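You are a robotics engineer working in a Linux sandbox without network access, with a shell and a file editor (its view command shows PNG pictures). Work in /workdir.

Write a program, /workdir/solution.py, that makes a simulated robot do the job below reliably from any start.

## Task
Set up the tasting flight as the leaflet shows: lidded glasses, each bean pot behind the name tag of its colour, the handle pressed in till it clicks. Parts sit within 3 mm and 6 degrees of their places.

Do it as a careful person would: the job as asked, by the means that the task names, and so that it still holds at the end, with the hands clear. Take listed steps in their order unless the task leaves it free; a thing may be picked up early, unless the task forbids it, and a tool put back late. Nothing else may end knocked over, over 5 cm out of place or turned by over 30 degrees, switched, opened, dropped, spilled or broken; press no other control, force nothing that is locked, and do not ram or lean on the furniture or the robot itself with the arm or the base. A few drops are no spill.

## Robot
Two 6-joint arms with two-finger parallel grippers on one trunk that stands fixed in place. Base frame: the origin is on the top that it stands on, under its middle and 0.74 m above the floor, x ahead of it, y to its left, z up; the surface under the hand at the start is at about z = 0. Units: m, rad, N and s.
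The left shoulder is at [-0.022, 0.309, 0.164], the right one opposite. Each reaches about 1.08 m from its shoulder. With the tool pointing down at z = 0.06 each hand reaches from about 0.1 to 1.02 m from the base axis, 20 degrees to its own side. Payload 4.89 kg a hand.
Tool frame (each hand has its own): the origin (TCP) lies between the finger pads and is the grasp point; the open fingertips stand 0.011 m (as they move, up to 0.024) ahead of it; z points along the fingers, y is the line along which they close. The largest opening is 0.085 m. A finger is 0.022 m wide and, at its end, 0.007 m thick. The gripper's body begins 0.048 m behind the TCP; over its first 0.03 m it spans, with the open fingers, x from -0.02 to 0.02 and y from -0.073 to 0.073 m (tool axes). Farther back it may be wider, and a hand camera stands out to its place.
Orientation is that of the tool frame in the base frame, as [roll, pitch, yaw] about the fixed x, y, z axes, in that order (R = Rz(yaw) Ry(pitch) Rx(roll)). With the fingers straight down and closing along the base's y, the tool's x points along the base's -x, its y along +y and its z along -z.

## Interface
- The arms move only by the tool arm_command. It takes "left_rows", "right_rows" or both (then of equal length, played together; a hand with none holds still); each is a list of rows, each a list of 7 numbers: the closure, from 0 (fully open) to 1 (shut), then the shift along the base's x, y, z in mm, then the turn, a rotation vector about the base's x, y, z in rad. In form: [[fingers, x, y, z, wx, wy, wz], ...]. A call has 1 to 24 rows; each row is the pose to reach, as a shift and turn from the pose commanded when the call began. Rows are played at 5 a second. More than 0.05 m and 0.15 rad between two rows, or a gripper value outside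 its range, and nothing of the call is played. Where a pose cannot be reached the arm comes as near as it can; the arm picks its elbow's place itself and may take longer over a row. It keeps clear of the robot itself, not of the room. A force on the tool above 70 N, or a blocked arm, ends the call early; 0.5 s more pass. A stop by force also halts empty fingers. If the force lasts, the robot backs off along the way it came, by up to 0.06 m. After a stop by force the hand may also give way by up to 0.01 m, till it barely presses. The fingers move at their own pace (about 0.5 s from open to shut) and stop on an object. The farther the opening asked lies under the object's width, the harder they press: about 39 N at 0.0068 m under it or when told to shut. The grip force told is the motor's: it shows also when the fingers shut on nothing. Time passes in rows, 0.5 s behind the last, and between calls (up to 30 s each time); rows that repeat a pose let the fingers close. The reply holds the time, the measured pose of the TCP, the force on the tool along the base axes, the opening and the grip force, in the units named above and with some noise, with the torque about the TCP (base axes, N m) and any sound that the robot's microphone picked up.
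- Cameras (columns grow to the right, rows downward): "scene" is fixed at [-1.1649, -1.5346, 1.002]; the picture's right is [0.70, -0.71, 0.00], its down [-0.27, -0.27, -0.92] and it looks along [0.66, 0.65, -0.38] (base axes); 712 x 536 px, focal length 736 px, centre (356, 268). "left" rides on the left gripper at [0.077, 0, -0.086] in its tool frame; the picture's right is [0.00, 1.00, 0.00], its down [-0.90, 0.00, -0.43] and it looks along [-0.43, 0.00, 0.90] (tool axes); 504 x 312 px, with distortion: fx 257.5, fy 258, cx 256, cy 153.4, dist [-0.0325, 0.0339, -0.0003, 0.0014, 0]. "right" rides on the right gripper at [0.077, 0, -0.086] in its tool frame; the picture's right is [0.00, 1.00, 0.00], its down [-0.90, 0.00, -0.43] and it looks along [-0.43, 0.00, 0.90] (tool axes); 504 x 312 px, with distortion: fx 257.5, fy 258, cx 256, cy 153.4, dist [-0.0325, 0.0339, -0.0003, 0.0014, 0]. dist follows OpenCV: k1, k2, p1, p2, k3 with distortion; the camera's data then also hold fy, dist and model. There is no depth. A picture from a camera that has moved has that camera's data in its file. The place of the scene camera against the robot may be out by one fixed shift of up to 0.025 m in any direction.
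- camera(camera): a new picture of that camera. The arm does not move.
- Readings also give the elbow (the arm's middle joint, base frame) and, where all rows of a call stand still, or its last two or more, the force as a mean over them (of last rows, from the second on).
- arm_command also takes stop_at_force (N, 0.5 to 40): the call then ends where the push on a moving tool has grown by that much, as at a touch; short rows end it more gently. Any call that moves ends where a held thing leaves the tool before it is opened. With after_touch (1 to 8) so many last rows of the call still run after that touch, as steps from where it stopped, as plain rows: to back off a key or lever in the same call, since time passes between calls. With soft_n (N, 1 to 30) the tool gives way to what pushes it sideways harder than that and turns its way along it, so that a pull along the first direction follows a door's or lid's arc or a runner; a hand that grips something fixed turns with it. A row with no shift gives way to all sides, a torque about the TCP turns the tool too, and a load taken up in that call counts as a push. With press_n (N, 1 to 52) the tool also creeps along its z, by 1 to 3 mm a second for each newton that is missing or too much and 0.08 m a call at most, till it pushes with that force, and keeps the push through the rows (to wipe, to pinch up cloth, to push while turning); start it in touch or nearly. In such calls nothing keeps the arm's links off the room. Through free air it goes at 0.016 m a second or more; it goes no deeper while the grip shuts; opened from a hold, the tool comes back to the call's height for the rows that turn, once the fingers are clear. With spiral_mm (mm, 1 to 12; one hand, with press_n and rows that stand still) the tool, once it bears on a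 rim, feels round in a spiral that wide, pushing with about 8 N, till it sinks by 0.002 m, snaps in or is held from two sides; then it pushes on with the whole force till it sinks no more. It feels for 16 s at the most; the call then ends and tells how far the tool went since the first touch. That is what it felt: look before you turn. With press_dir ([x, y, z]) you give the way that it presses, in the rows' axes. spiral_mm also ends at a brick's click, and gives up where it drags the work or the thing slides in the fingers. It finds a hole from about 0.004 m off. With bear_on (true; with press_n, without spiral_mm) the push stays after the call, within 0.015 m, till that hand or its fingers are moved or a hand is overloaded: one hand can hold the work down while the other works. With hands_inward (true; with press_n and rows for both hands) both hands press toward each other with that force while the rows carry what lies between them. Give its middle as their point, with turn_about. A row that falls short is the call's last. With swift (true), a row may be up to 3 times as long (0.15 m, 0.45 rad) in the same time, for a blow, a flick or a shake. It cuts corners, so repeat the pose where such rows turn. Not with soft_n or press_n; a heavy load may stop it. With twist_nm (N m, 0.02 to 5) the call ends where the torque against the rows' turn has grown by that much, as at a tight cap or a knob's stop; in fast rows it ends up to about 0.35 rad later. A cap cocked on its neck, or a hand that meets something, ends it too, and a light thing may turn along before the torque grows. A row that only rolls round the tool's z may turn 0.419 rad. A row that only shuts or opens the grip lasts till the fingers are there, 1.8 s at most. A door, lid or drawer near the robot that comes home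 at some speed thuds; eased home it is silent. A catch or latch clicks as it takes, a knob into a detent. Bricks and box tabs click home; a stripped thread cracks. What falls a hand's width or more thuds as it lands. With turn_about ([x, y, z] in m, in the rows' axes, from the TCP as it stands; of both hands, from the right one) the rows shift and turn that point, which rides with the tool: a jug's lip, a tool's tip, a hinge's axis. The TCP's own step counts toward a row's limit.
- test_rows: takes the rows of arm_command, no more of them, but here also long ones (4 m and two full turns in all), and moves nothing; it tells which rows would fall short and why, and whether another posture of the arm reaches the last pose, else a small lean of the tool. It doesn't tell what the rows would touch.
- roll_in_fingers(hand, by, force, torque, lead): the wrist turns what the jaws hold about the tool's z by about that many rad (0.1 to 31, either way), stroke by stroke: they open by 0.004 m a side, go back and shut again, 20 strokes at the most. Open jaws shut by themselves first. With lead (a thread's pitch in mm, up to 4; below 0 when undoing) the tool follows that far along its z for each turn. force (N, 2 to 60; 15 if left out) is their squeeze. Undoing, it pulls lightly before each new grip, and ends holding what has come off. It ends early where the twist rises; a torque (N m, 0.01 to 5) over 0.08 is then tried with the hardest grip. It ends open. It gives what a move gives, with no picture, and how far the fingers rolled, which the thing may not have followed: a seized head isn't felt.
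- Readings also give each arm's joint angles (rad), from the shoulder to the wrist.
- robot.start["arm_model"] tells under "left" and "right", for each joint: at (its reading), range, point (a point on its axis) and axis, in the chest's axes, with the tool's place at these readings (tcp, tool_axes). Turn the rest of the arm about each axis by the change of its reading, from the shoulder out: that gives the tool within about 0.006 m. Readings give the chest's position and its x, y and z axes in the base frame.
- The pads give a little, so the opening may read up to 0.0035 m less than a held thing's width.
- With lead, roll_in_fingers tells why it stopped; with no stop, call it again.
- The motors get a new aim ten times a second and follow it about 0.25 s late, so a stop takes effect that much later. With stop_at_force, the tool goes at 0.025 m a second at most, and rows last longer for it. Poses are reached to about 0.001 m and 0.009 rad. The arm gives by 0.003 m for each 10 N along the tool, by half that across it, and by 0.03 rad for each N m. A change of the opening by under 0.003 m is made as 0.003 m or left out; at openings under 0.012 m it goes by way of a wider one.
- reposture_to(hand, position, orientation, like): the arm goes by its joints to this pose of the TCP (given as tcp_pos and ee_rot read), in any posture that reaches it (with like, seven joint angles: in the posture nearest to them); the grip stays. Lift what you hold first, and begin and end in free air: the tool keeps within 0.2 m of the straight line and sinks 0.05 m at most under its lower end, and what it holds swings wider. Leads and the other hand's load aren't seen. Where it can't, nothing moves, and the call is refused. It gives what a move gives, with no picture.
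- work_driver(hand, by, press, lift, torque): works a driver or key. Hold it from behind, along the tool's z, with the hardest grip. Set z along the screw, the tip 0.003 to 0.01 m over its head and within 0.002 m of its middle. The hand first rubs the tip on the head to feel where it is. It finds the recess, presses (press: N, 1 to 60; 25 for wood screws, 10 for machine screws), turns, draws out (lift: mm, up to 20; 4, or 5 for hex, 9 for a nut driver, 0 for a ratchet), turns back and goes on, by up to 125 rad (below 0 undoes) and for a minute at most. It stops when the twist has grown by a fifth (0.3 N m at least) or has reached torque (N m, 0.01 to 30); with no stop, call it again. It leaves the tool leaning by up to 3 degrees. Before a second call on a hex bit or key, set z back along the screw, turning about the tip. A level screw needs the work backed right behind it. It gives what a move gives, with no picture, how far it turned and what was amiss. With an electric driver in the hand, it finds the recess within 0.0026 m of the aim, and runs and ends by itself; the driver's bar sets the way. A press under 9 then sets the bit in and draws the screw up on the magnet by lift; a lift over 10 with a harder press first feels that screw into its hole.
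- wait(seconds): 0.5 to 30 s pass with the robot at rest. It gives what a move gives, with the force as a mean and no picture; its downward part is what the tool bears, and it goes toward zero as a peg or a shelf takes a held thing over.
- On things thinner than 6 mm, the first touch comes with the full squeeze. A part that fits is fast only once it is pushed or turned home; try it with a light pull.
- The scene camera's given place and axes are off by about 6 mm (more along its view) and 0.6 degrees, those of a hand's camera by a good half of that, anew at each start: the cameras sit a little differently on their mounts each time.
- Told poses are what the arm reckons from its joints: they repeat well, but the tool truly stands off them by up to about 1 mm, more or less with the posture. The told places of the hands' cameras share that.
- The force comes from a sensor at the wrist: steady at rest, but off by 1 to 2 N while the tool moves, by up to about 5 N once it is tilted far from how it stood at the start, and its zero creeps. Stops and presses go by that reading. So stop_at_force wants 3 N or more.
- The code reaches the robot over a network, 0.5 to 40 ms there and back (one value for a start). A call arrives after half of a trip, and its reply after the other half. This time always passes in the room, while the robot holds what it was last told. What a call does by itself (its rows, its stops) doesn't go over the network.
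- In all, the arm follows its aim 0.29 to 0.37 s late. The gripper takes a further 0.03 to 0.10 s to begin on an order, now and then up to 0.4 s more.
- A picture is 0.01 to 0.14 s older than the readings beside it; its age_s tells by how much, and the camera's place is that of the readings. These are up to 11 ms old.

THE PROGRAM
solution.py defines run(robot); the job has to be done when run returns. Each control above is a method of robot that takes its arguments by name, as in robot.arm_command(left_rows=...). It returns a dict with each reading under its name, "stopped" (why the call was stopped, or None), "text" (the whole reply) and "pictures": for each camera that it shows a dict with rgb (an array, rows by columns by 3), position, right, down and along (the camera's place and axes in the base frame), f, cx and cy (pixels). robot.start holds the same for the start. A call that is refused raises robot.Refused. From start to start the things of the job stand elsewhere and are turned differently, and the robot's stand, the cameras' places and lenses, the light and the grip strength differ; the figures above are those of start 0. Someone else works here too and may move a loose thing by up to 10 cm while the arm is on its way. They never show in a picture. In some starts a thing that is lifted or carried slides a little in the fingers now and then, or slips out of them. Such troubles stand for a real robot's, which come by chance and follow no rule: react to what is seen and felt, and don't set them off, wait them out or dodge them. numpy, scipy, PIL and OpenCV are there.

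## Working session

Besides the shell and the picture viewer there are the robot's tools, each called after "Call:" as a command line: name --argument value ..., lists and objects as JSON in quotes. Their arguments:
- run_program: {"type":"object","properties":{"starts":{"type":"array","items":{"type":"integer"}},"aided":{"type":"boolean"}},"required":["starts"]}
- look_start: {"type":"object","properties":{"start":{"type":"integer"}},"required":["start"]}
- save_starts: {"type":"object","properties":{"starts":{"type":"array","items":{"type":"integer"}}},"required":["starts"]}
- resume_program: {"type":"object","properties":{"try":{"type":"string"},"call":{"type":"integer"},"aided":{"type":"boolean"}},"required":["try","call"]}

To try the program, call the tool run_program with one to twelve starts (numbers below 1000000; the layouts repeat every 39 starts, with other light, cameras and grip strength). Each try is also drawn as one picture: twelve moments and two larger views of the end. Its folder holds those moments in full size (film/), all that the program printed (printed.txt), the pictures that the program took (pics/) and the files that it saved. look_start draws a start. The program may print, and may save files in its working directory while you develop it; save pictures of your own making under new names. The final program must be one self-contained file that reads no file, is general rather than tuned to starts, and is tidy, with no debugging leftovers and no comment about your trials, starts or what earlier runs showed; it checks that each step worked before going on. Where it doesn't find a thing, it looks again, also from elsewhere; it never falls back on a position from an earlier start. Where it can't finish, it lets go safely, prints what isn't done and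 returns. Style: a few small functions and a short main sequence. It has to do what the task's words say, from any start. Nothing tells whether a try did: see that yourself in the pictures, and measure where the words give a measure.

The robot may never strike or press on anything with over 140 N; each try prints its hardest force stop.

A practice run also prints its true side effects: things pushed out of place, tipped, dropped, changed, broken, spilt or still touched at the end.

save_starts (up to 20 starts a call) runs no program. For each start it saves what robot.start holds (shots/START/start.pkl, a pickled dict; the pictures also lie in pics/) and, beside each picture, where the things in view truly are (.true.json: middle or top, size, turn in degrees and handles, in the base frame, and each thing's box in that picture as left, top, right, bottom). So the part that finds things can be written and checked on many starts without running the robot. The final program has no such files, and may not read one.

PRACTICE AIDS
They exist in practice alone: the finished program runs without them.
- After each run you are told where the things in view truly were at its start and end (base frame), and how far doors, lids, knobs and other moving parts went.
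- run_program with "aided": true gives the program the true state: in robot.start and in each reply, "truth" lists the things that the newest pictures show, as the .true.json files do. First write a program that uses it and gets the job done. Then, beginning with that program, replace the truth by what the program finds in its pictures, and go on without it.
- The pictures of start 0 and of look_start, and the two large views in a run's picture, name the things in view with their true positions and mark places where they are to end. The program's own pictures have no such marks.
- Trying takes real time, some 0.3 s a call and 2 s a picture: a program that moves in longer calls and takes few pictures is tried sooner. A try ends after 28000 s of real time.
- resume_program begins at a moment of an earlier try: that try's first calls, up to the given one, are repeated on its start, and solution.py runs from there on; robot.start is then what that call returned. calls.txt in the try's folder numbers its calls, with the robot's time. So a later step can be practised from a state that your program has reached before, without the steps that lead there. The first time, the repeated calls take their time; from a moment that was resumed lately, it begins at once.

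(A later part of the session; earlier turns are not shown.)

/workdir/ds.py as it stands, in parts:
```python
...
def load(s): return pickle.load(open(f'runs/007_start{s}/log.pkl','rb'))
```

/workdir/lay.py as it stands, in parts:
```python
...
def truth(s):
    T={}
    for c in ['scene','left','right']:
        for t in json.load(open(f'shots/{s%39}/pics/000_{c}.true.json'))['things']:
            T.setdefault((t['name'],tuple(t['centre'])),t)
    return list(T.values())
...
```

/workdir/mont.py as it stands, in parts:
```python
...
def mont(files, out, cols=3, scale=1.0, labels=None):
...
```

View /workdir/v/a.png

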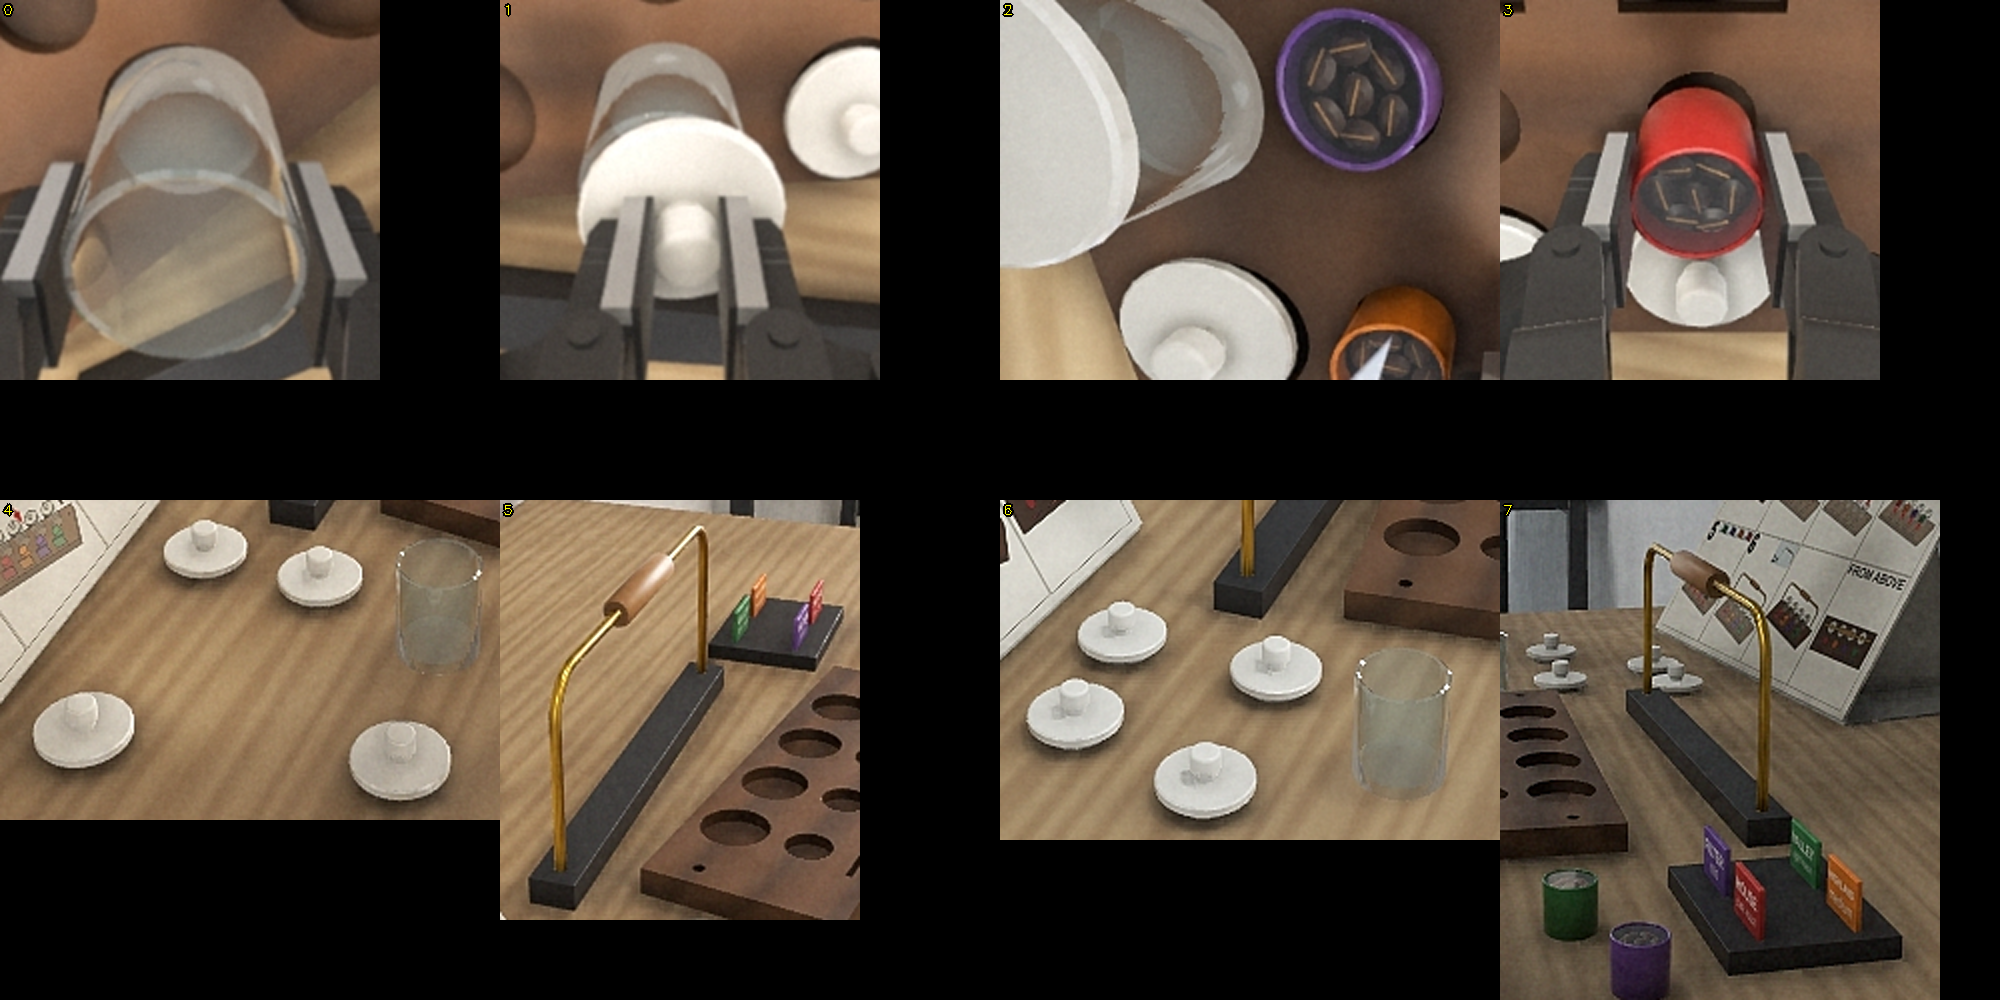

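```bash
cd /workdir; ls; cat devlib.py; cat geo.py; cat mont.py; cat lay.py; cat ds.py; cat reach.py
```

```text
A.pkl
devlib.py
ds.py
geo.py
lay.py
mont.py
pics
reach.py
runs
shots
solution.py
start0
tab.py
v
import numpy as np, pickle, time
from scipy.spatial.transform import Rotation as Rot
pi=np.pi
SIDE={'left':1,'right':-1}
def wrap(a): return (a+pi)%(2*pi)-pi
def down(yaw, tilt=0.0):
    return Rot.from_euler('z',yaw).as_matrix()@np.diag([1.,-1,-1])@Rot.from_euler('y',tilt).as_matrix()
def polar(h,q):
    x,y,z,yaw,tilt=q
    w=np.array([x,y,z])-0.2421*down(yaw,tilt)[:,2]-[0.06,0.42*SIDE[h],0]
    r=np.hypot(w[0],w[1]); b=np.arctan2(w[1],w[0])
    head=b+SIDE[h]*np.arcsin(min(1,0.134/r))
    return np.array([r,b,z,head+wrap(yaw-pi-head)+pi,tilt])
def unpolar(h,p):
    r,b,z,yaw,tilt=p
    xy=np.array([0.06+r*np.cos(b),0.42*SIDE[h]+r*np.sin(b)])+0.2421*down(yaw,tilt)[:2,2]
    return np.array([*xy,z,yaw,tilt])
class Dev:
    def __init__(s,robot):
        s.r=robot; s.last=robot.start; s.grip={'left':0.,'right':0.}; s.n=0; s.log=[]
        s.q={}
        for h in SIDE:
            p,R=s.pose(h); s.q[h]=np.array([*p,np.arctan2(R[0,1],-R[1,1]),np.arcsin(R[2,0])])
    def pose(s,h):
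        return np.array(s.last[h+'_tcp_pos']),Rot.from_euler('xyz',s.last[h+'_ee_rot']).as_matrix()
    def play(s,h,Q,hold=1,quiet=True,**kw):
        Q=list(Q)+[Q[-1]]*hold
        for k in range(0,len(Q),24):
            p0,R0=s.q[h][:3],down(*s.q[h][3:])
            rows=[[s.grip[h],*((q[:3]-p0)*1000),*Rot.from_matrix(down(*q[3:])@R0.T).as_rotvec()] for q in Q[k:k+24]]
            s.last=s.r.arm_command(**{h+'_rows':[list(map(float,r)) for r in rows]},**kw)
            s.q[h]=np.array(Q[k:k+24][-1])
            p1,R1=s.pose(h)
            if s.last['stopped'] or np.linalg.norm(p1-s.q[h][:3])>0.004:
                print('STOP/short',s.last['stopped'],np.round(p1-s.q[h][:3],4)); s.q[h]=np.array([*p1,np.arctan2(R1[0,1],-R1[1,1]),np.arcsin(R1[2,0])]); break
        if not quiet: print(h,'go',np.round(Q[-1],4),'err mm',np.round((p1-Q[-1][:3])*1000,1),'rot',np.round(Rot.from_matrix(R1@down(*Q[-1][3:]).T).as_rotvec(),4),'t',s.last['time'])
        return s.last
    def go(s,h,q,grip=None,**kw):
        if grip is not None: s.grip[h]=grip
        a,b=polar(h,s.q[h]),polar(h,q)
        for n in range(1,200):
            Q=np.array([unpolar(h,a+(b-a)*t) for t in np.linspace(0,1,n+1)])
            d=np.diff(Q,axis=0)
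            if np.linalg.norm(d[:,:3],axis=1).max()<0.045 and np.linalg.norm(d[:,3:],axis=1).max()<0.135: break
        return s.play(h,Q[1:],**kw)
    def line(s,h,q,step=0.03,grip=None,**kw):
        if grip is not None: s.grip[h]=grip
        a=s.q[h]; b=np.array(q,float); b[3]=a[3]+wrap(b[3]-a[3])
        n=int(max(1,np.ceil(np.linalg.norm(b[:3]-a[:3])/step),np.ceil(np.linalg.norm(b[3:]-a[3:])/0.13)))
        return s.play(h,[a+(b-a)*t for t in np.linspace(0,1,n+1)[1:]],**kw)
    def snap(s,h,tag=''):
        r=s.r.camera(camera=h)
        s.log.append(dict(tag=tag,hand=h,pic=r['pictures'][h],truth=r.get('truth'),q=s.q.get(h),last={k:v for k,v in s.last.items() if k!='pictures'}))
        return r
    def save(s,name='log.pkl'):
        pickle.dump(s.log,open(name,'wb'))
PARK={'left':[-0.05,0.80,0.33,pi+2.1,0],'right':[-0.05,-0.80,0.33,pi-2.1,0]}
import numpy as np, cv2, pickle
from scipy.spatial.transform import Rotation as Rot
def camR(p): return np.array([p['right'],p['down'],p['along']]).T
def project(p,P):
    c=(np.asarray(P)-p['position'])@camR(p)
    x,y=c[...,0]/c[...,2],c[...,1]/c[...,2]
    k1,k2,p1,p2,k3=p.get('dist',np.zeros(5))
    r2=x*x+y*y; g=1+r2*(k1+r2*(k2+r2*k3))
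    xd=x*g+2*p1*x*y+p2*(r2+2*x*x); yd=y*g+p1*(r2+2*y*y)+2*p2*x*y
    return np.stack([p['f']*xd+p['cx'],p.get('fy',p['f'])*yd+p['cy']],-1)
def rect(p,c,yaw,z,w,h,res):
    u,v=np.meshgrid((np.arange(int(w/res))+.5)*res-w/2,h/2-(np.arange(int(h/res))+.5)*res)
    P=np.stack([c[0]+u*np.cos(yaw)-v*np.sin(yaw),c[1]+u*np.sin(yaw)+v*np.cos(yaw),np.full_like(u,z)],-1)
    uv=project(p,P).astype(np.float32)
    return cv2.remap(p['rgb'],uv[...,0],uv[...,1],cv2.INTER_CUBIC)
import sys, numpy as np, cv2
def mont(files, out, cols=3, scale=1.0, labels=None):
    ims=[cv2.imread(f) if isinstance(f,str) else f for f in files]
    ims=[cv2.resize(i,None,fx=scale,fy=scale,interpolation=cv2.INTER_CUBIC if scale>1 else cv2.INTER_AREA) for i in ims]
    h=max(i.shape[0] for i in ims); w=max(i.shape[1] for i in ims)
    rows=(len(ims)+cols-1)//cols
    M=np.zeros((rows*h,cols*w,3),np.uint8)
    for k,i in enumerate(ims):
        y,x=k//cols*h,k%cols*w
        M[y:y+i.shape[0],x:x+i.shape[1]]=i
        l=labels[k] if labels else (files[k][-28:] if isinstance(files[k],str) else str(k))
        cv2.putText(M,l,(x+3,y+14),0,0.45,(0,0,0),3);cv2.putText(M,l,(x+3,y+14),0,0.45,(0,255,255),1)
    cv2.imwrite(out,M)
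if __name__=='__main__':
    mont(sys.argv[4:],sys.argv[1],int(sys.argv[2]),float(sys.argv[3]))
import json,numpy as np,cv2
from mont import mont
def truth(s):
    T={}
    for c in ['scene','left','right']:
        for t in json.load(open(f'shots/{s%39}/pics/000_{c}.true.json'))['things']:
            T.setdefault((t['name'],tuple(t['centre'])),t)
    return list(T.values())
if __name__=='__main__':
    ims=[];G=[];P=[]
    for s in range(39):
        im=np.full((190,300,3),235,np.uint8); k=230
        px=lambda p:(int(150-p[1]*k),int(175-p[0]*k))
        for y in (.42,-.42): cv2.circle(im,px((.06,y)),int(.075*k),(90,90,90),-1);cv2.circle(im,px((.06,y)),int(.2*k),(190,190,190),1)
        cv2.circle(im,px((0,0)),int(.05*k),(90,90,90),-1)
        for t in truth(s):
            c=np.array(t['centre'][:2]);a=np.radians(t['yaw']);n=t['name']
            col={'red':(0,0,255),'orange':(0,140,255),'purple':(200,0,150),'green':(0,160,0),'tasting':(255,150,0),'aroma':(120,120,120)}.get(n.split()[0],(20,50,100))
            R=np.array([[np.cos(a),-np.sin(a)],[np.sin(a),np.cos(a)]])
            if 'glass' in n or 'lid' in n or 'pot' in n: cv2.circle(im,px(c),int(t['size'][0]/2*k),col,-1)
            else:
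                q=[px(c+R@(np.array(t['size'][:2])/2*e)) for e in [(1,1),(1,-1),(-1,-1),(-1,1)]]
                cv2.polylines(im,[np.array(q)],True,col,1)
                if 'board' in n: cv2.line(im,px(c+R@[-.12,-.054]),px(c+R@[.12,-.054]),(0,0,0),2)
            if 'glass' in n: G.append((np.hypot(c[0]-.06,c[1]-.42),np.hypot(*c),s,*c))
            if 'pot' in n or 'tag' in n: P.append((np.hypot(c[0]-.06,c[1]+.42),np.hypot(*c),s,*c))
        ims.append(im)
    mont(ims,'v/a.png',6,1)
    np.set_printoptions(suppress=True,precision=3)
    G=np.array(G);P=np.array(P)
    print(G[np.argsort(G[:,0])][:8]);print(G[np.argsort(G[:,1])][:4]);print(P[np.argsort(P[:,0])][:8]);print(P[np.argsort(P[:,1])][:6])
import pickle,glob,cv2,numpy as np
STARTS=[28, 21, 22, 0, 3, 25, 33, 16, 38, 13]
def load(s): return pickle.load(open(f'runs/007_start{s}/log.pkl','rb'))
from devlib import *
import re
R=pickle.load(open('runs/005_start0/reach.pkl','rb'))
def joints(h,q):
    s=SIDE[h]; Rm=down(q[3],q[4]); z=Rm[:,2]; B=np.array([.06,.42*s,.164])
    w3=q[:3]-.2421*z; d=w3-B; r=np.hypot(d[0],d[1]); head=np.arctan2(d[1],d[0])+s*np.arcsin(min(1,.134/r))
    e=np.array([np.cos(head),np.sin(head),0]); n=s*np.array([np.sin(head),-np.cos(head),0])
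    a5=s*np.cross(n,-z)*-1; a5/=np.linalg.norm(a5); 
    if a5@e<0: a5=-a5
    w2=w3-.1*a5; u,v=(w2-B)@e,(w2-B)[2]; L=np.hypot(u,v)
    ang=np.arctan2(v,u)+np.arccos(np.clip((.425**2+L*L-.392**2)/(2*.425*L),-1,1))
    el=B+.425*(np.cos(ang)*e+np.sin(ang)*np.array([0,0,1]))
    tw=np.arctan2(np.cross(-a5,Rm[:,0])@-z,-a5@Rm[:,0])
    return dict(B=B,n=n,e=e,w3=w3,w2=w2,el=el,R=Rm,tw=tw,L=L,r=r,a5=a5)
def seg(P,a,b):
    t=np.clip((P-a)@(b-a)/((b-a)@(b-a)),0,1); return np.linalg.norm(P-a-t[:,None]*(b-a),axis=1).min()
if __name__=='__main__':
  np.set_printoptions(suppress=True,precision=3,linewidth=200)
  rows=[]
  for q,t in R:
    ok=t.startswith('every'); r4='short: row 4 ' in t
    if not(ok or r4): continue
    j=joints('left',q); Rm=j['R']
    if abs(j['tw'])>3: continue
    body=np.array([q[:3]-Rm[:,2]*k for k in np.linspace(.07,.29,12)])
    fing=np.array([q[:3]+Rm@[0,y,z] for y,z in [(.035,.01),(-.035,.01),(.05,-.05),(-.05,-.05)]])
    cam=np.array([q[:3]+Rm@[.077,0,-.086]])
    f=[]
    for P in (body,fing,cam):
        f+= [seg(P,j['B']-[0,0,.164],j['B']),seg(P,j['B'],j['B']+.138*j['n']),seg(P,j['B']+.138*j['n'],j['el']+.138*j['n']),seg(P,np.array([0,0,0.]),np.array([-0.03,0,.3]))]
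    rows.append([ok,*q,j['L'],*f])
  A=np.array(rows); pickle.dump(A,open('A.pkl','wb'))
  near=np.hypot(A[:,1],A[:,2])>0.19
  names=[a+'-'+b for a in('body','fing','cam') for b in('base','shoul','upper','mast')]
  O=A[A[:,0]==1]
  print('min ok',dict(zip(['L']+names,np.round(O[:,6:].min(0),3).tolist())))
  m=(A[:,6:]-O[:,6:].min(0)).min(1)
  print('unexplained failures')
  for a,mm in sorted(zip(A.tolist(),m),key=lambda x:-x[1]):
      if not a[0] and mm>0.004: print(np.array(a[1:]),round(mm,3))
```

```bash
cd /workdir; cat solution.py; ls runs; ls runs/007_start0 runs/007_start0/pics; cat runs/007_start0/pics/$(ls runs/007_start0/pics | grep json | head -3 | tail -1)
```

```text
import numpy as np, pickle, time
from scipy.spatial.transform import Rotation as Rot
pi=np.pi
SIDE={'left':1,'right':-1}
def wrap(a): return (a+pi)%(2*pi)-pi
def down(yaw, tilt=0.0):
    return Rot.from_euler('z',yaw).as_matrix()@np.diag([1.,-1,-1])@Rot.from_euler('y',tilt).as_matrix()
def polar(h,q):
    x,y,z,yaw,tilt=q
    w=np.array([x,y,z])-0.2421*down(yaw,tilt)[:,2]-[0.06,0.42*SIDE[h],0]
    r=np.hypot(w[0],w[1]); b=np.arctan2(w[1],w[0])
    head=b+SIDE[h]*np.arcsin(min(1,0.134/r))
    return np.array([r,b,z,head+wrap(yaw-pi-head)+pi,tilt])
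def unpolar(h,p):
    r,b,z,yaw,tilt=p
    xy=np.array([0.06+r*np.cos(b),0.42*SIDE[h]+r*np.sin(b)])+0.2421*down(yaw,tilt)[:2,2]
    return np.array([*xy,z,yaw,tilt])
class Dev:
    def __init__(s,robot):
        s.r=robot; s.last=robot.start; s.grip={'left':0.,'right':0.}; s.n=0; s.log=[]
        s.q={}
        for h in SIDE:
            p,R=s.pose(h); s.q[h]=np.array([*p,np.arctan2(R[0,1],-R[1,1]),np.arcsin(R[2,0])])
    def pose(s,h):
        return np.array(s.last[h+'_tcp_pos']),Rot.from_euler('xyz',s.last[h+'_ee_rot']).as_matrix()
    def play(s,h,Q,hold=1,quiet=True,**kw):
        Q=list(Q)+[Q[-1]]*hold
        for k in range(0,len(Q),24):
            p0,R0=s.q[h][:3],down(*s.q[h][3:])
            rows=[[s.grip[h],*((q[:3]-p0)*1000),*Rot.from_matrix(down(*q[3:])@R0.T).as_rotvec()] for q in Q[k:k+24]]
            s.last=s.r.arm_command(**{h+'_rows':[list(map(float,r)) for r in rows]},**kw)
            s.q[h]=np.array(Q[k:k+24][-1])
            p1,R1=s.pose(h)
            if s.last['stopped'] or np.linalg.norm(p1-s.q[h][:3])>0.004:
                print('STOP/short',s.last['stopped'],np.round(p1-s.q[h][:3],4)); s.q[h]=np.array([*p1,np.arctan2(R1[0,1],-R1[1,1]),np.arcsin(R1[2,0])]); break
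        if not quiet: print(h,'go',np.round(Q[-1],4),'err mm',np.round((p1-Q[-1][:3])*1000,1),'rot',np.round(Rot.from_matrix(R1@down(*Q[-1][3:]).T).as_rotvec(),4),'t',s.last['time'])
        return s.last
    def go(s,h,q,grip=None,**kw):
        if grip is not None: s.grip[h]=grip
        a,b=polar(h,s.q[h]),polar(h,q)
        for n in range(1,200):
            Q=np.array([unpolar(h,a+(b-a)*t) for t in np.linspace(0,1,n+1)])
            d=np.diff(Q,axis=0)
            if np.linalg.norm(d[:,:3],axis=1).max()<0.045 and np.linalg.norm(d[:,3:],axis=1).max()<0.135: break
        return s.play(h,Q[1:],**kw)
    def line(s,h,q,step=0.03,grip=None,**kw):
        if grip is not None: s.grip[h]=grip
        a=s.q[h]; b=np.array(q,float); b[3]=a[3]+wrap(b[3]-a[3])
        n=int(max(1,np.ceil(np.linalg.norm(b[:3]-a[:3])/step),np.ceil(np.linalg.norm(b[3:]-a[3:])/0.13)))
        return s.play(h,[a+(b-a)*t for t in np.linspace(0,1,n+1)[1:]],**kw)
    def snap(s,h,tag=''):
        r=s.r.camera(camera=h)
        s.log.append(dict(tag=tag,hand=h,pic=r['pictures'][h],truth=r.get('truth'),q=s.q.get(h),last={k:v for k,v in s.last.items() if k!='pictures'}))
        return r
    def save(s,name='log.pkl'):
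        pickle.dump(s.log,open(name,'wb'))
PARK={'left':[-0.05,0.80,0.33,pi+2.1,0],'right':[-0.05,-0.80,0.33,pi-2.1,0]}
B= {(0.4724, -0.0481): (0, [0.265, -0.008]), (0.5485, 0.1159): (1, [0.262, 0.096]), (0.3869, -0.0371): (2, [0.231, 0.023]), (0.4695, -0.07): (3, [0.206, -0.171]), (0.4733, -0.0344): (4, [0.285, 0.066]), (0.5369, 0.1632): (5, [0.289, 0.153]), (0.3879, -0.0038): (6, [0.253, -0.014]), (0.4489, 0.4322): (7, [0.314, -0.032]), (0.3882, -0.0238): (8, [0.255, 0.069]), (0.4654, 0.4707): (9, [0.21, 0.083]), (0.5614, 0.0231): (10, [0.299, -0.001]), (0.3835, -0.0601): (11, [0.263, -0.065]), (0.5604, -0.0229): (12, [0.271, -0.045]), (0.4688, -0.0731): (13, [0.261, -0.106]), (0.5583, -0.056): (14, [0.269, 0.008]), (0.475, 0.0074): (15, [0.359, -0.049]), (0.5416, 0.1463): (16, [0.315, 0.138]), (0.5534, -0.0906): (17, [0.272, -0.043]), (0.5335, 0.1729): (18, [0.261, 0.154]), (0.5607, 0.0254): (19, [0.239, 0.049]), (0.4748, -0.0073): (20, [0.27, 0.059]), (0.3881, -0.0191): (21, [0.323, 0.025]), (0.4711, -0.0578): (22, [0.17, 0.011]), (0.6037, 0.122): (23, [0.329, 0.063]), (0.451, 0.4269): (24, [0.258, -0.021]), (0.5301, 0.1841): (25, [0.184, 0.199]), (0.4719, -0.0529): (26, [0.304, -0.048]), (0.4565, 0.4762): (27, [0.315, 0.038]), (0.562, -0.0002): (28, [0.294, -0.033]), (0.56, 0.034): (29, [0.257, 0.035]), (0.5509, 0.1065): (30, [0.247, 0.219]), (0.4734, -0.0345): (31, [0.241, 0.011]), (0.4748, -0.0087): (32, [0.291, -0.012]), (0.3853, -0.0445): (33, [0.222, -0.203]), (0.4697, -0.0692): (34, [0.233, -0.069]), (0.5507, 0.1079): (35, [0.262, 0.12]), (0.5555, 0.0819): (36, [0.271, 0.098]), (0.4652, -0.0937): (37, [0.295, -0.059]), (0.5564, 0.0717): (38, [0.237, 0.14]), (0.4736, -0.0354): (39, [0.265, -0.008])}
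def run(robot):
    d=Dev(robot); t0=time.time()
    k=min(B,key=lambda k:np.linalg.norm(np.subtract(k,robot.start['left_tcp_pos'][:2]))); bc=B[k][1]
    d.go('right',PARK['right'])
    for h,s in SIDE.items():
        d.go(h,[0.45,0.33*s,0.31,pi,0]); d.snap(h,'a')
        d.go(h,[0.33,0.45*s,0.28,pi,0.44]); d.snap(h,'b')
        d.go(h,[0.30,0.12*s,0.28,pi,0.44]); d.snap(h,'c')
        d.go(h,[0.47,0.08*s,0.32,pi,0.3]); d.snap(h,'d')
        head=np.arctan2(bc[1]-0.42*s,bc[0]-0.06)+s*np.arcsin(0.134/np.hypot(bc[1]-0.42*s,bc[0]-0.06))
        for tw in (-2,0,2):
            d.go(h,[*bc,0.2,head+pi+tw,0]); d.snap(h,'cal')
        if s>0: d.go(h,[*PARK[h][:3],PARK[h][3]+2,0])
    d.save(); print(B[k][0],time.time()-t0)
002_start1
004_start1
005_start0
006_start1
007_start0
007_start13
007_start16
007_start21
007_start22
007_start25
007_start28
007_start3
007_start33
007_start38
runs/007_start0:
calls.txt
film
film.png
log.pkl
pics
printed.txt
solution.py

runs/007_start0/pics:
000_left.json
000_left.png
000_right.json
000_right.png
000_scene.json
000_scene.png
004_left.json
004_left.png
006_left.json
006_left.png
008_left.json
008_left.png
011_left.json
011_left.png
014_left.json
014_left.png
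016_left.json
016_left.png
019_left.json
019_left.png
025_right.json
025_right.png
027_right.json
027_right.png
029_right.json
029_right.png
032_right.json
032_right.png
034_right.json
034_right.png
037_right.json
037_right.png
039_right.json
039_right.png
{"position": [-1.1649, -1.5346, 1.002], "right": [0.7008, -0.7134, 0.0], "down": [-0.2719, -0.2671, -0.9245], "along": [0.6595, 0.6479, -0.3812], "f": 736.3, "cx": 356.0, "cy": 268.0, "age_s": 0.037}
```

```bash
cd /workdir; python3 -c "
from ds import *; from mont import mont
L=load(0); mont([l['pic']['rgb'][...,::-1].copy() for l in L],'v/a.png',4,0.9,[l['hand']+' '+l['tag'] for l in L])
print(L[0]['pic'].keys()); print({k:v for k,v in L[0]['pic'].items() if k!='rgb'}); print(L[0]['last'])
"; python3 -c "
from lay import truth
for t in truth(0): print(t)"
```

```text
dict_keys(['position', 'right', 'down', 'along', 'f', 'cx', 'cy', 'fy', 'dist', 'model', 'age_s', 'rgb'])
{'position': array([0.3724, 0.3301, 0.3974]), 'right': array([-6.e-04,  1.e+00, -0.e+00]), 'down': array([9.025e-01, 5.000e-04, 4.307e-01]), 'along': array([ 4.307e-01,  2.000e-04, -9.025e-01]), 'f': 257.5, 'cx': 256.0, 'cy': 153.4, 'fy': 258.0, 'dist': array([-0.0325,  0.0339, -0.0003,  0.0014,  0.    ]), 'model': 'radial', 'age_s': 0.048}
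{'stopped': None, 'text': "time: 7.0\nleft_tcp_pos: [0.4499, 0.3301, 0.3107]\nleft_ee_rot: [-3.14, 0.0, 3.142]\nleft_ft_force: [-0.1, -0.2, -1.1]\nleft_wrist_torque: [0.02, -0.03, 0.0]\nleft_grip_width: 0.0851\nleft_grip_force: 0.0\nleft_joint angles: [-0.115, -0.274, 0.0, 1.897, 1.625, 1.569, -0.117]\nleft_elbow: [-0.0529, 0.4001, 0.5729]\nright_tcp_pos: [-0.0501, -0.7994, 0.3301]\nright_ee_rot: [3.142, 0.002, 1.042]\nright_ft_force: [0.6, 0.4, -0.4]\nright_wrist_torque: [-0.06, 0.08, -0.01]\nright_grip_width: 0.0851\nright_grip_force: 0.0\nright_joint angles: [-2.199, -0.288, 0.0, 1.859, 1.571, 1.571, -0.099]\nright_elbow: [0.137, -0.326, 0.571]\nleft joints allow a turn about the tool's z of: [2.793, -3.142]\nchest position: [0.0001, -0.0002, 0.1639]\nchest axes: [[1.0, 0.0001, 0.0], [-0.0001, 1.0, 0.0], [0.0, 0.0, 1.0]]", 'time': 7.0, 'left_tcp_pos': [0.4499, 0.3301, 0.3107], 'left_ee_rot': [-3.14, 0.0, 3.142], 'left_ft_force': [-0.1, -0.2, -1.1], 'left_wrist_torque': [0.02, -0.03, 0.0], 'left_grip_width': 0.0851, 'left_grip_force': 0.0, 'left_joint angles': [-0.115, -0.274, 0.0, 1.897, 1.625, 1.569, -0.117], 'left_elbow': [-0.0529, 0.4001, 0.5729], 'right_tcp_pos': [-0.0501, -0.7994, 0.3301], 'right_ee_rot': [3.142, 0.002, 1.042], 'right_ft_force': [0.6, 0.4, -0.4], 'right_wrist_torque': [-0.06, 0.08, -0.01], 'right_grip_width': 0.0851, 'right_grip_force': 0.0, 'right_joint angles': [-2.199, -0.288, 0.0, 1.859, 1.571, 1.571, -0.099], 'right_elbow': [0.137, -0.326, 0.571], "left joints allow a turn about the tool's z of": [2.793, -3.142], 'chest position': [0.0001, -0.0002, 0.1639], 'chest axes': [[1.0, 0.0001, 0.0], [-0.0001, 1.0, 0.0], [0.0, 0.0, 1.0]]}
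{'name': 'flight board', 'centre': [0.265, -0.008, 0.011], 'size': [0.36, 0.14, 0.022], 'yaw': -85.0, 'tilt': 0, 'foot_top_z': [0.0, 0.022], 'box': [282, 281, 365, 331]}
{'name': 'tasting glass', 'centre': [0.051, 0.136, 0.03], 'size': [0.048, 0.048, 0.06], 'yaw': -73.0, 'tilt': 0, 'foot_top_z': [0.0, 0.06], 'box': [244, 294, 259, 304]}
{'name': 'aroma lid', 'centre': [0.323, 0.249, 0.014], 'size': [0.051, 0.051, 0.027], 'yaw': -71.0, 'tilt': 0, 'foot_top_z': [0.0, 0.027], 'box': [288, 272, 303, 282]}
{'name': 'red bean pot', 'centre': [0.314, -0.233, 0.016], 'size': [0.032, 0.032, 0.032], 'yaw': 20.0, 'tilt': 0, 'foot_top_z': [0.0, 0.032]}
{'name': 'red name tag', 'centre': [0.397, -0.296, 0.023], 'size': [0.044, 0.004, 0.04], 'yaw': -79.0, 'tilt': 0, 'foot_top_z': [0.003, 0.043], 'box': [426, 308, 440, 321]}
{'name': 'tasting glass', 'centre': [0.118, 0.209, 0.03], 'size': [0.048, 0.048, 0.06], 'yaw': -98.0, 'tilt': 0, 'foot_top_z': [0.0, 0.06], 'box': [248, 283, 259, 302]}
{'name': 'aroma lid', 'centre': [0.211, 0.334, 0.014], 'size': [0.051, 0.051, 0.027], 'yaw': -63.0, 'tilt': 0, 'foot_top_z': [0.0, 0.027], 'box': [247, 277, 254, 285]}
{'name': 'orange bean pot', 'centre': [0.159, -0.183, 0.016], 'size': [0.032, 0.032, 0.032], 'yaw': -51.0, 'tilt': 0, 'foot_top_z': [0.0, 0.032], 'box': [345, 325, 356, 339]}
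{'name': 'orange name tag', 'centre': [0.452, -0.286, 0.023], 'size': [0.044, 0.004, 0.04], 'yaw': -79.0, 'tilt': 0, 'foot_top_z': [0.003, 0.043], 'box': [435, 302, 448, 314]}
{'name': 'tasting glass', 'centre': [0.123, 0.287, 0.03], 'size': [0.048, 0.048, 0.06], 'yaw': -64.0, 'tilt': 0, 'foot_top_z': [0.0, 0.06], 'box': [234, 276, 250, 297]}
{'name': 'aroma lid', 'centre': [0.384, 0.299, 0.014], 'size': [0.051, 0.051, 0.027], 'yaw': -79.0, 'tilt': 0, 'foot_top_z': [0.0, 0.027], 'box': [292, 264, 307, 274]}
{'name': 'purple bean pot', 'centre': [0.342, -0.353, 0.016], 'size': [0.032, 0.032, 0.032], 'yaw': 13.0, 'tilt': 0, 'foot_top_z': [0.0, 0.032], 'box': [430, 323, 442, 337]}
{'name': 'purple name tag', 'centre': [0.385, -0.233, 0.023], 'size': [0.044, 0.004, 0.04], 'yaw': -79.0, 'tilt': 0, 'foot_top_z': [0.003, 0.043], 'box': [411, 304, 421, 316]}
{'name': 'tasting glass', 'centre': [0.239, 0.232, 0.03], 'size': [0.048, 0.048, 0.06], 'yaw': -67.0, 'tilt': 0, 'foot_top_z': [0.0, 0.06], 'box': [272, 270, 287, 292]}
{'name': 'aroma lid', 'centre': [0.352, 0.407, 0.014], 'size': [0.051, 0.051, 0.027], 'yaw': -84.0, 'tilt': 0, 'foot_top_z': [0.0, 0.027], 'box': [266, 258, 280, 268]}
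{'name': 'green bean pot', 'centre': [0.132, -0.251, 0.016], 'size': [0.032, 0.032, 0.032], 'yaw': 64.0, 'tilt': 0, 'foot_top_z': [0.0, 0.032], 'box': [355, 335, 365, 351]}
```

View /workdir/v/a.png

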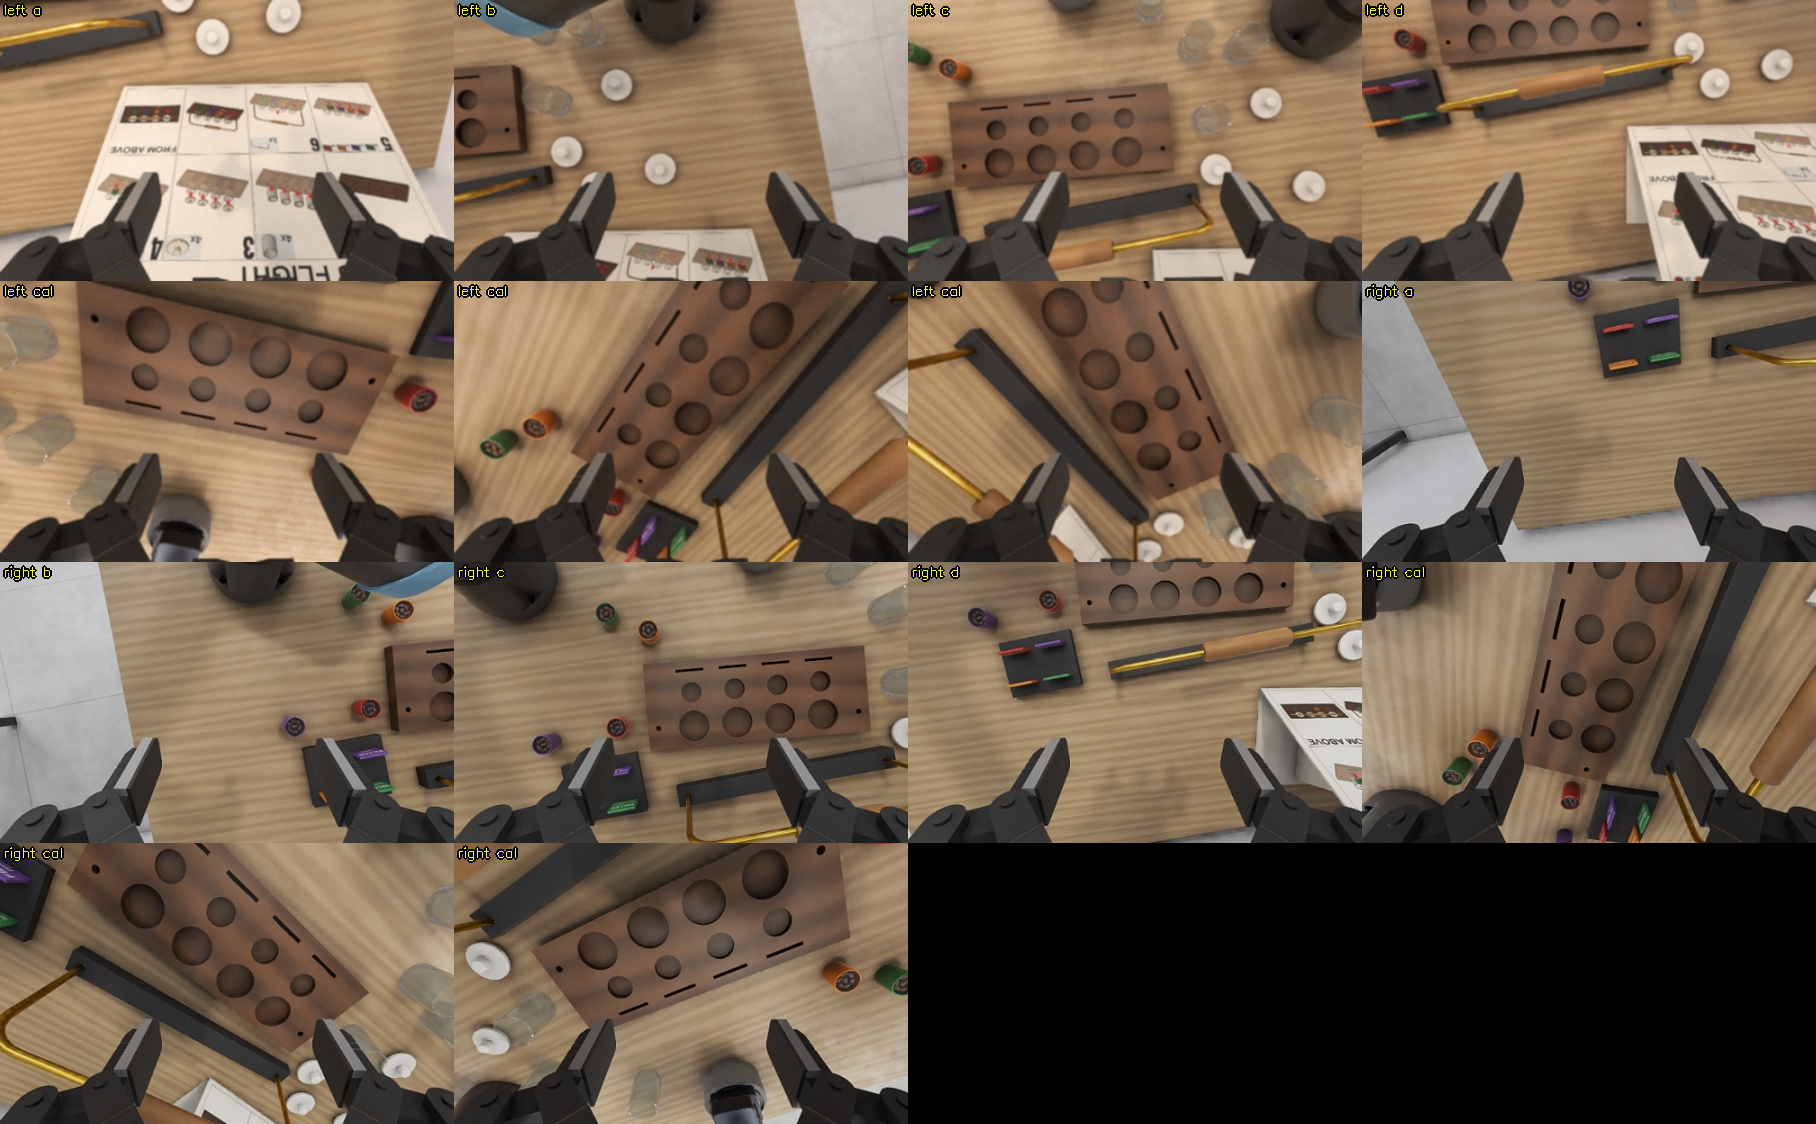

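```bash
cd /workdir; python3 -c "
import pickle,cv2,numpy as np
from mont import mont
L=pickle.load(open('runs/004_start1/log.pkl','rb'))
print([(i,l['tag']) for i,l in enumerate(L)])
mont([l['pic']['rgb'][::-1,::-1,::-1].copy() for l in L[:6]],'v/a.png',3,1.25,[l['hand']+' '+l['tag'] for l in L])
"; python3 mont.py v/b.png 4 0.95 runs/006_start1/pics/{063,070,076,132,140,146}_left.png runs/006_start1/pics/{171,178,184,247,252,257}_right.png
```

```text
[(0, ''), (1, 'leaf'), (2, 'leaf'), (3, 'leaf'), (4, 'leaf'), (5, 'glass'), (6, 'board'), (7, 'board'), (8, 'board'), (9, 'board'), (10, 'board'), (11, 'board'), (12, 'pots'), (13, 'tags'), (14, 'tags back')]
```

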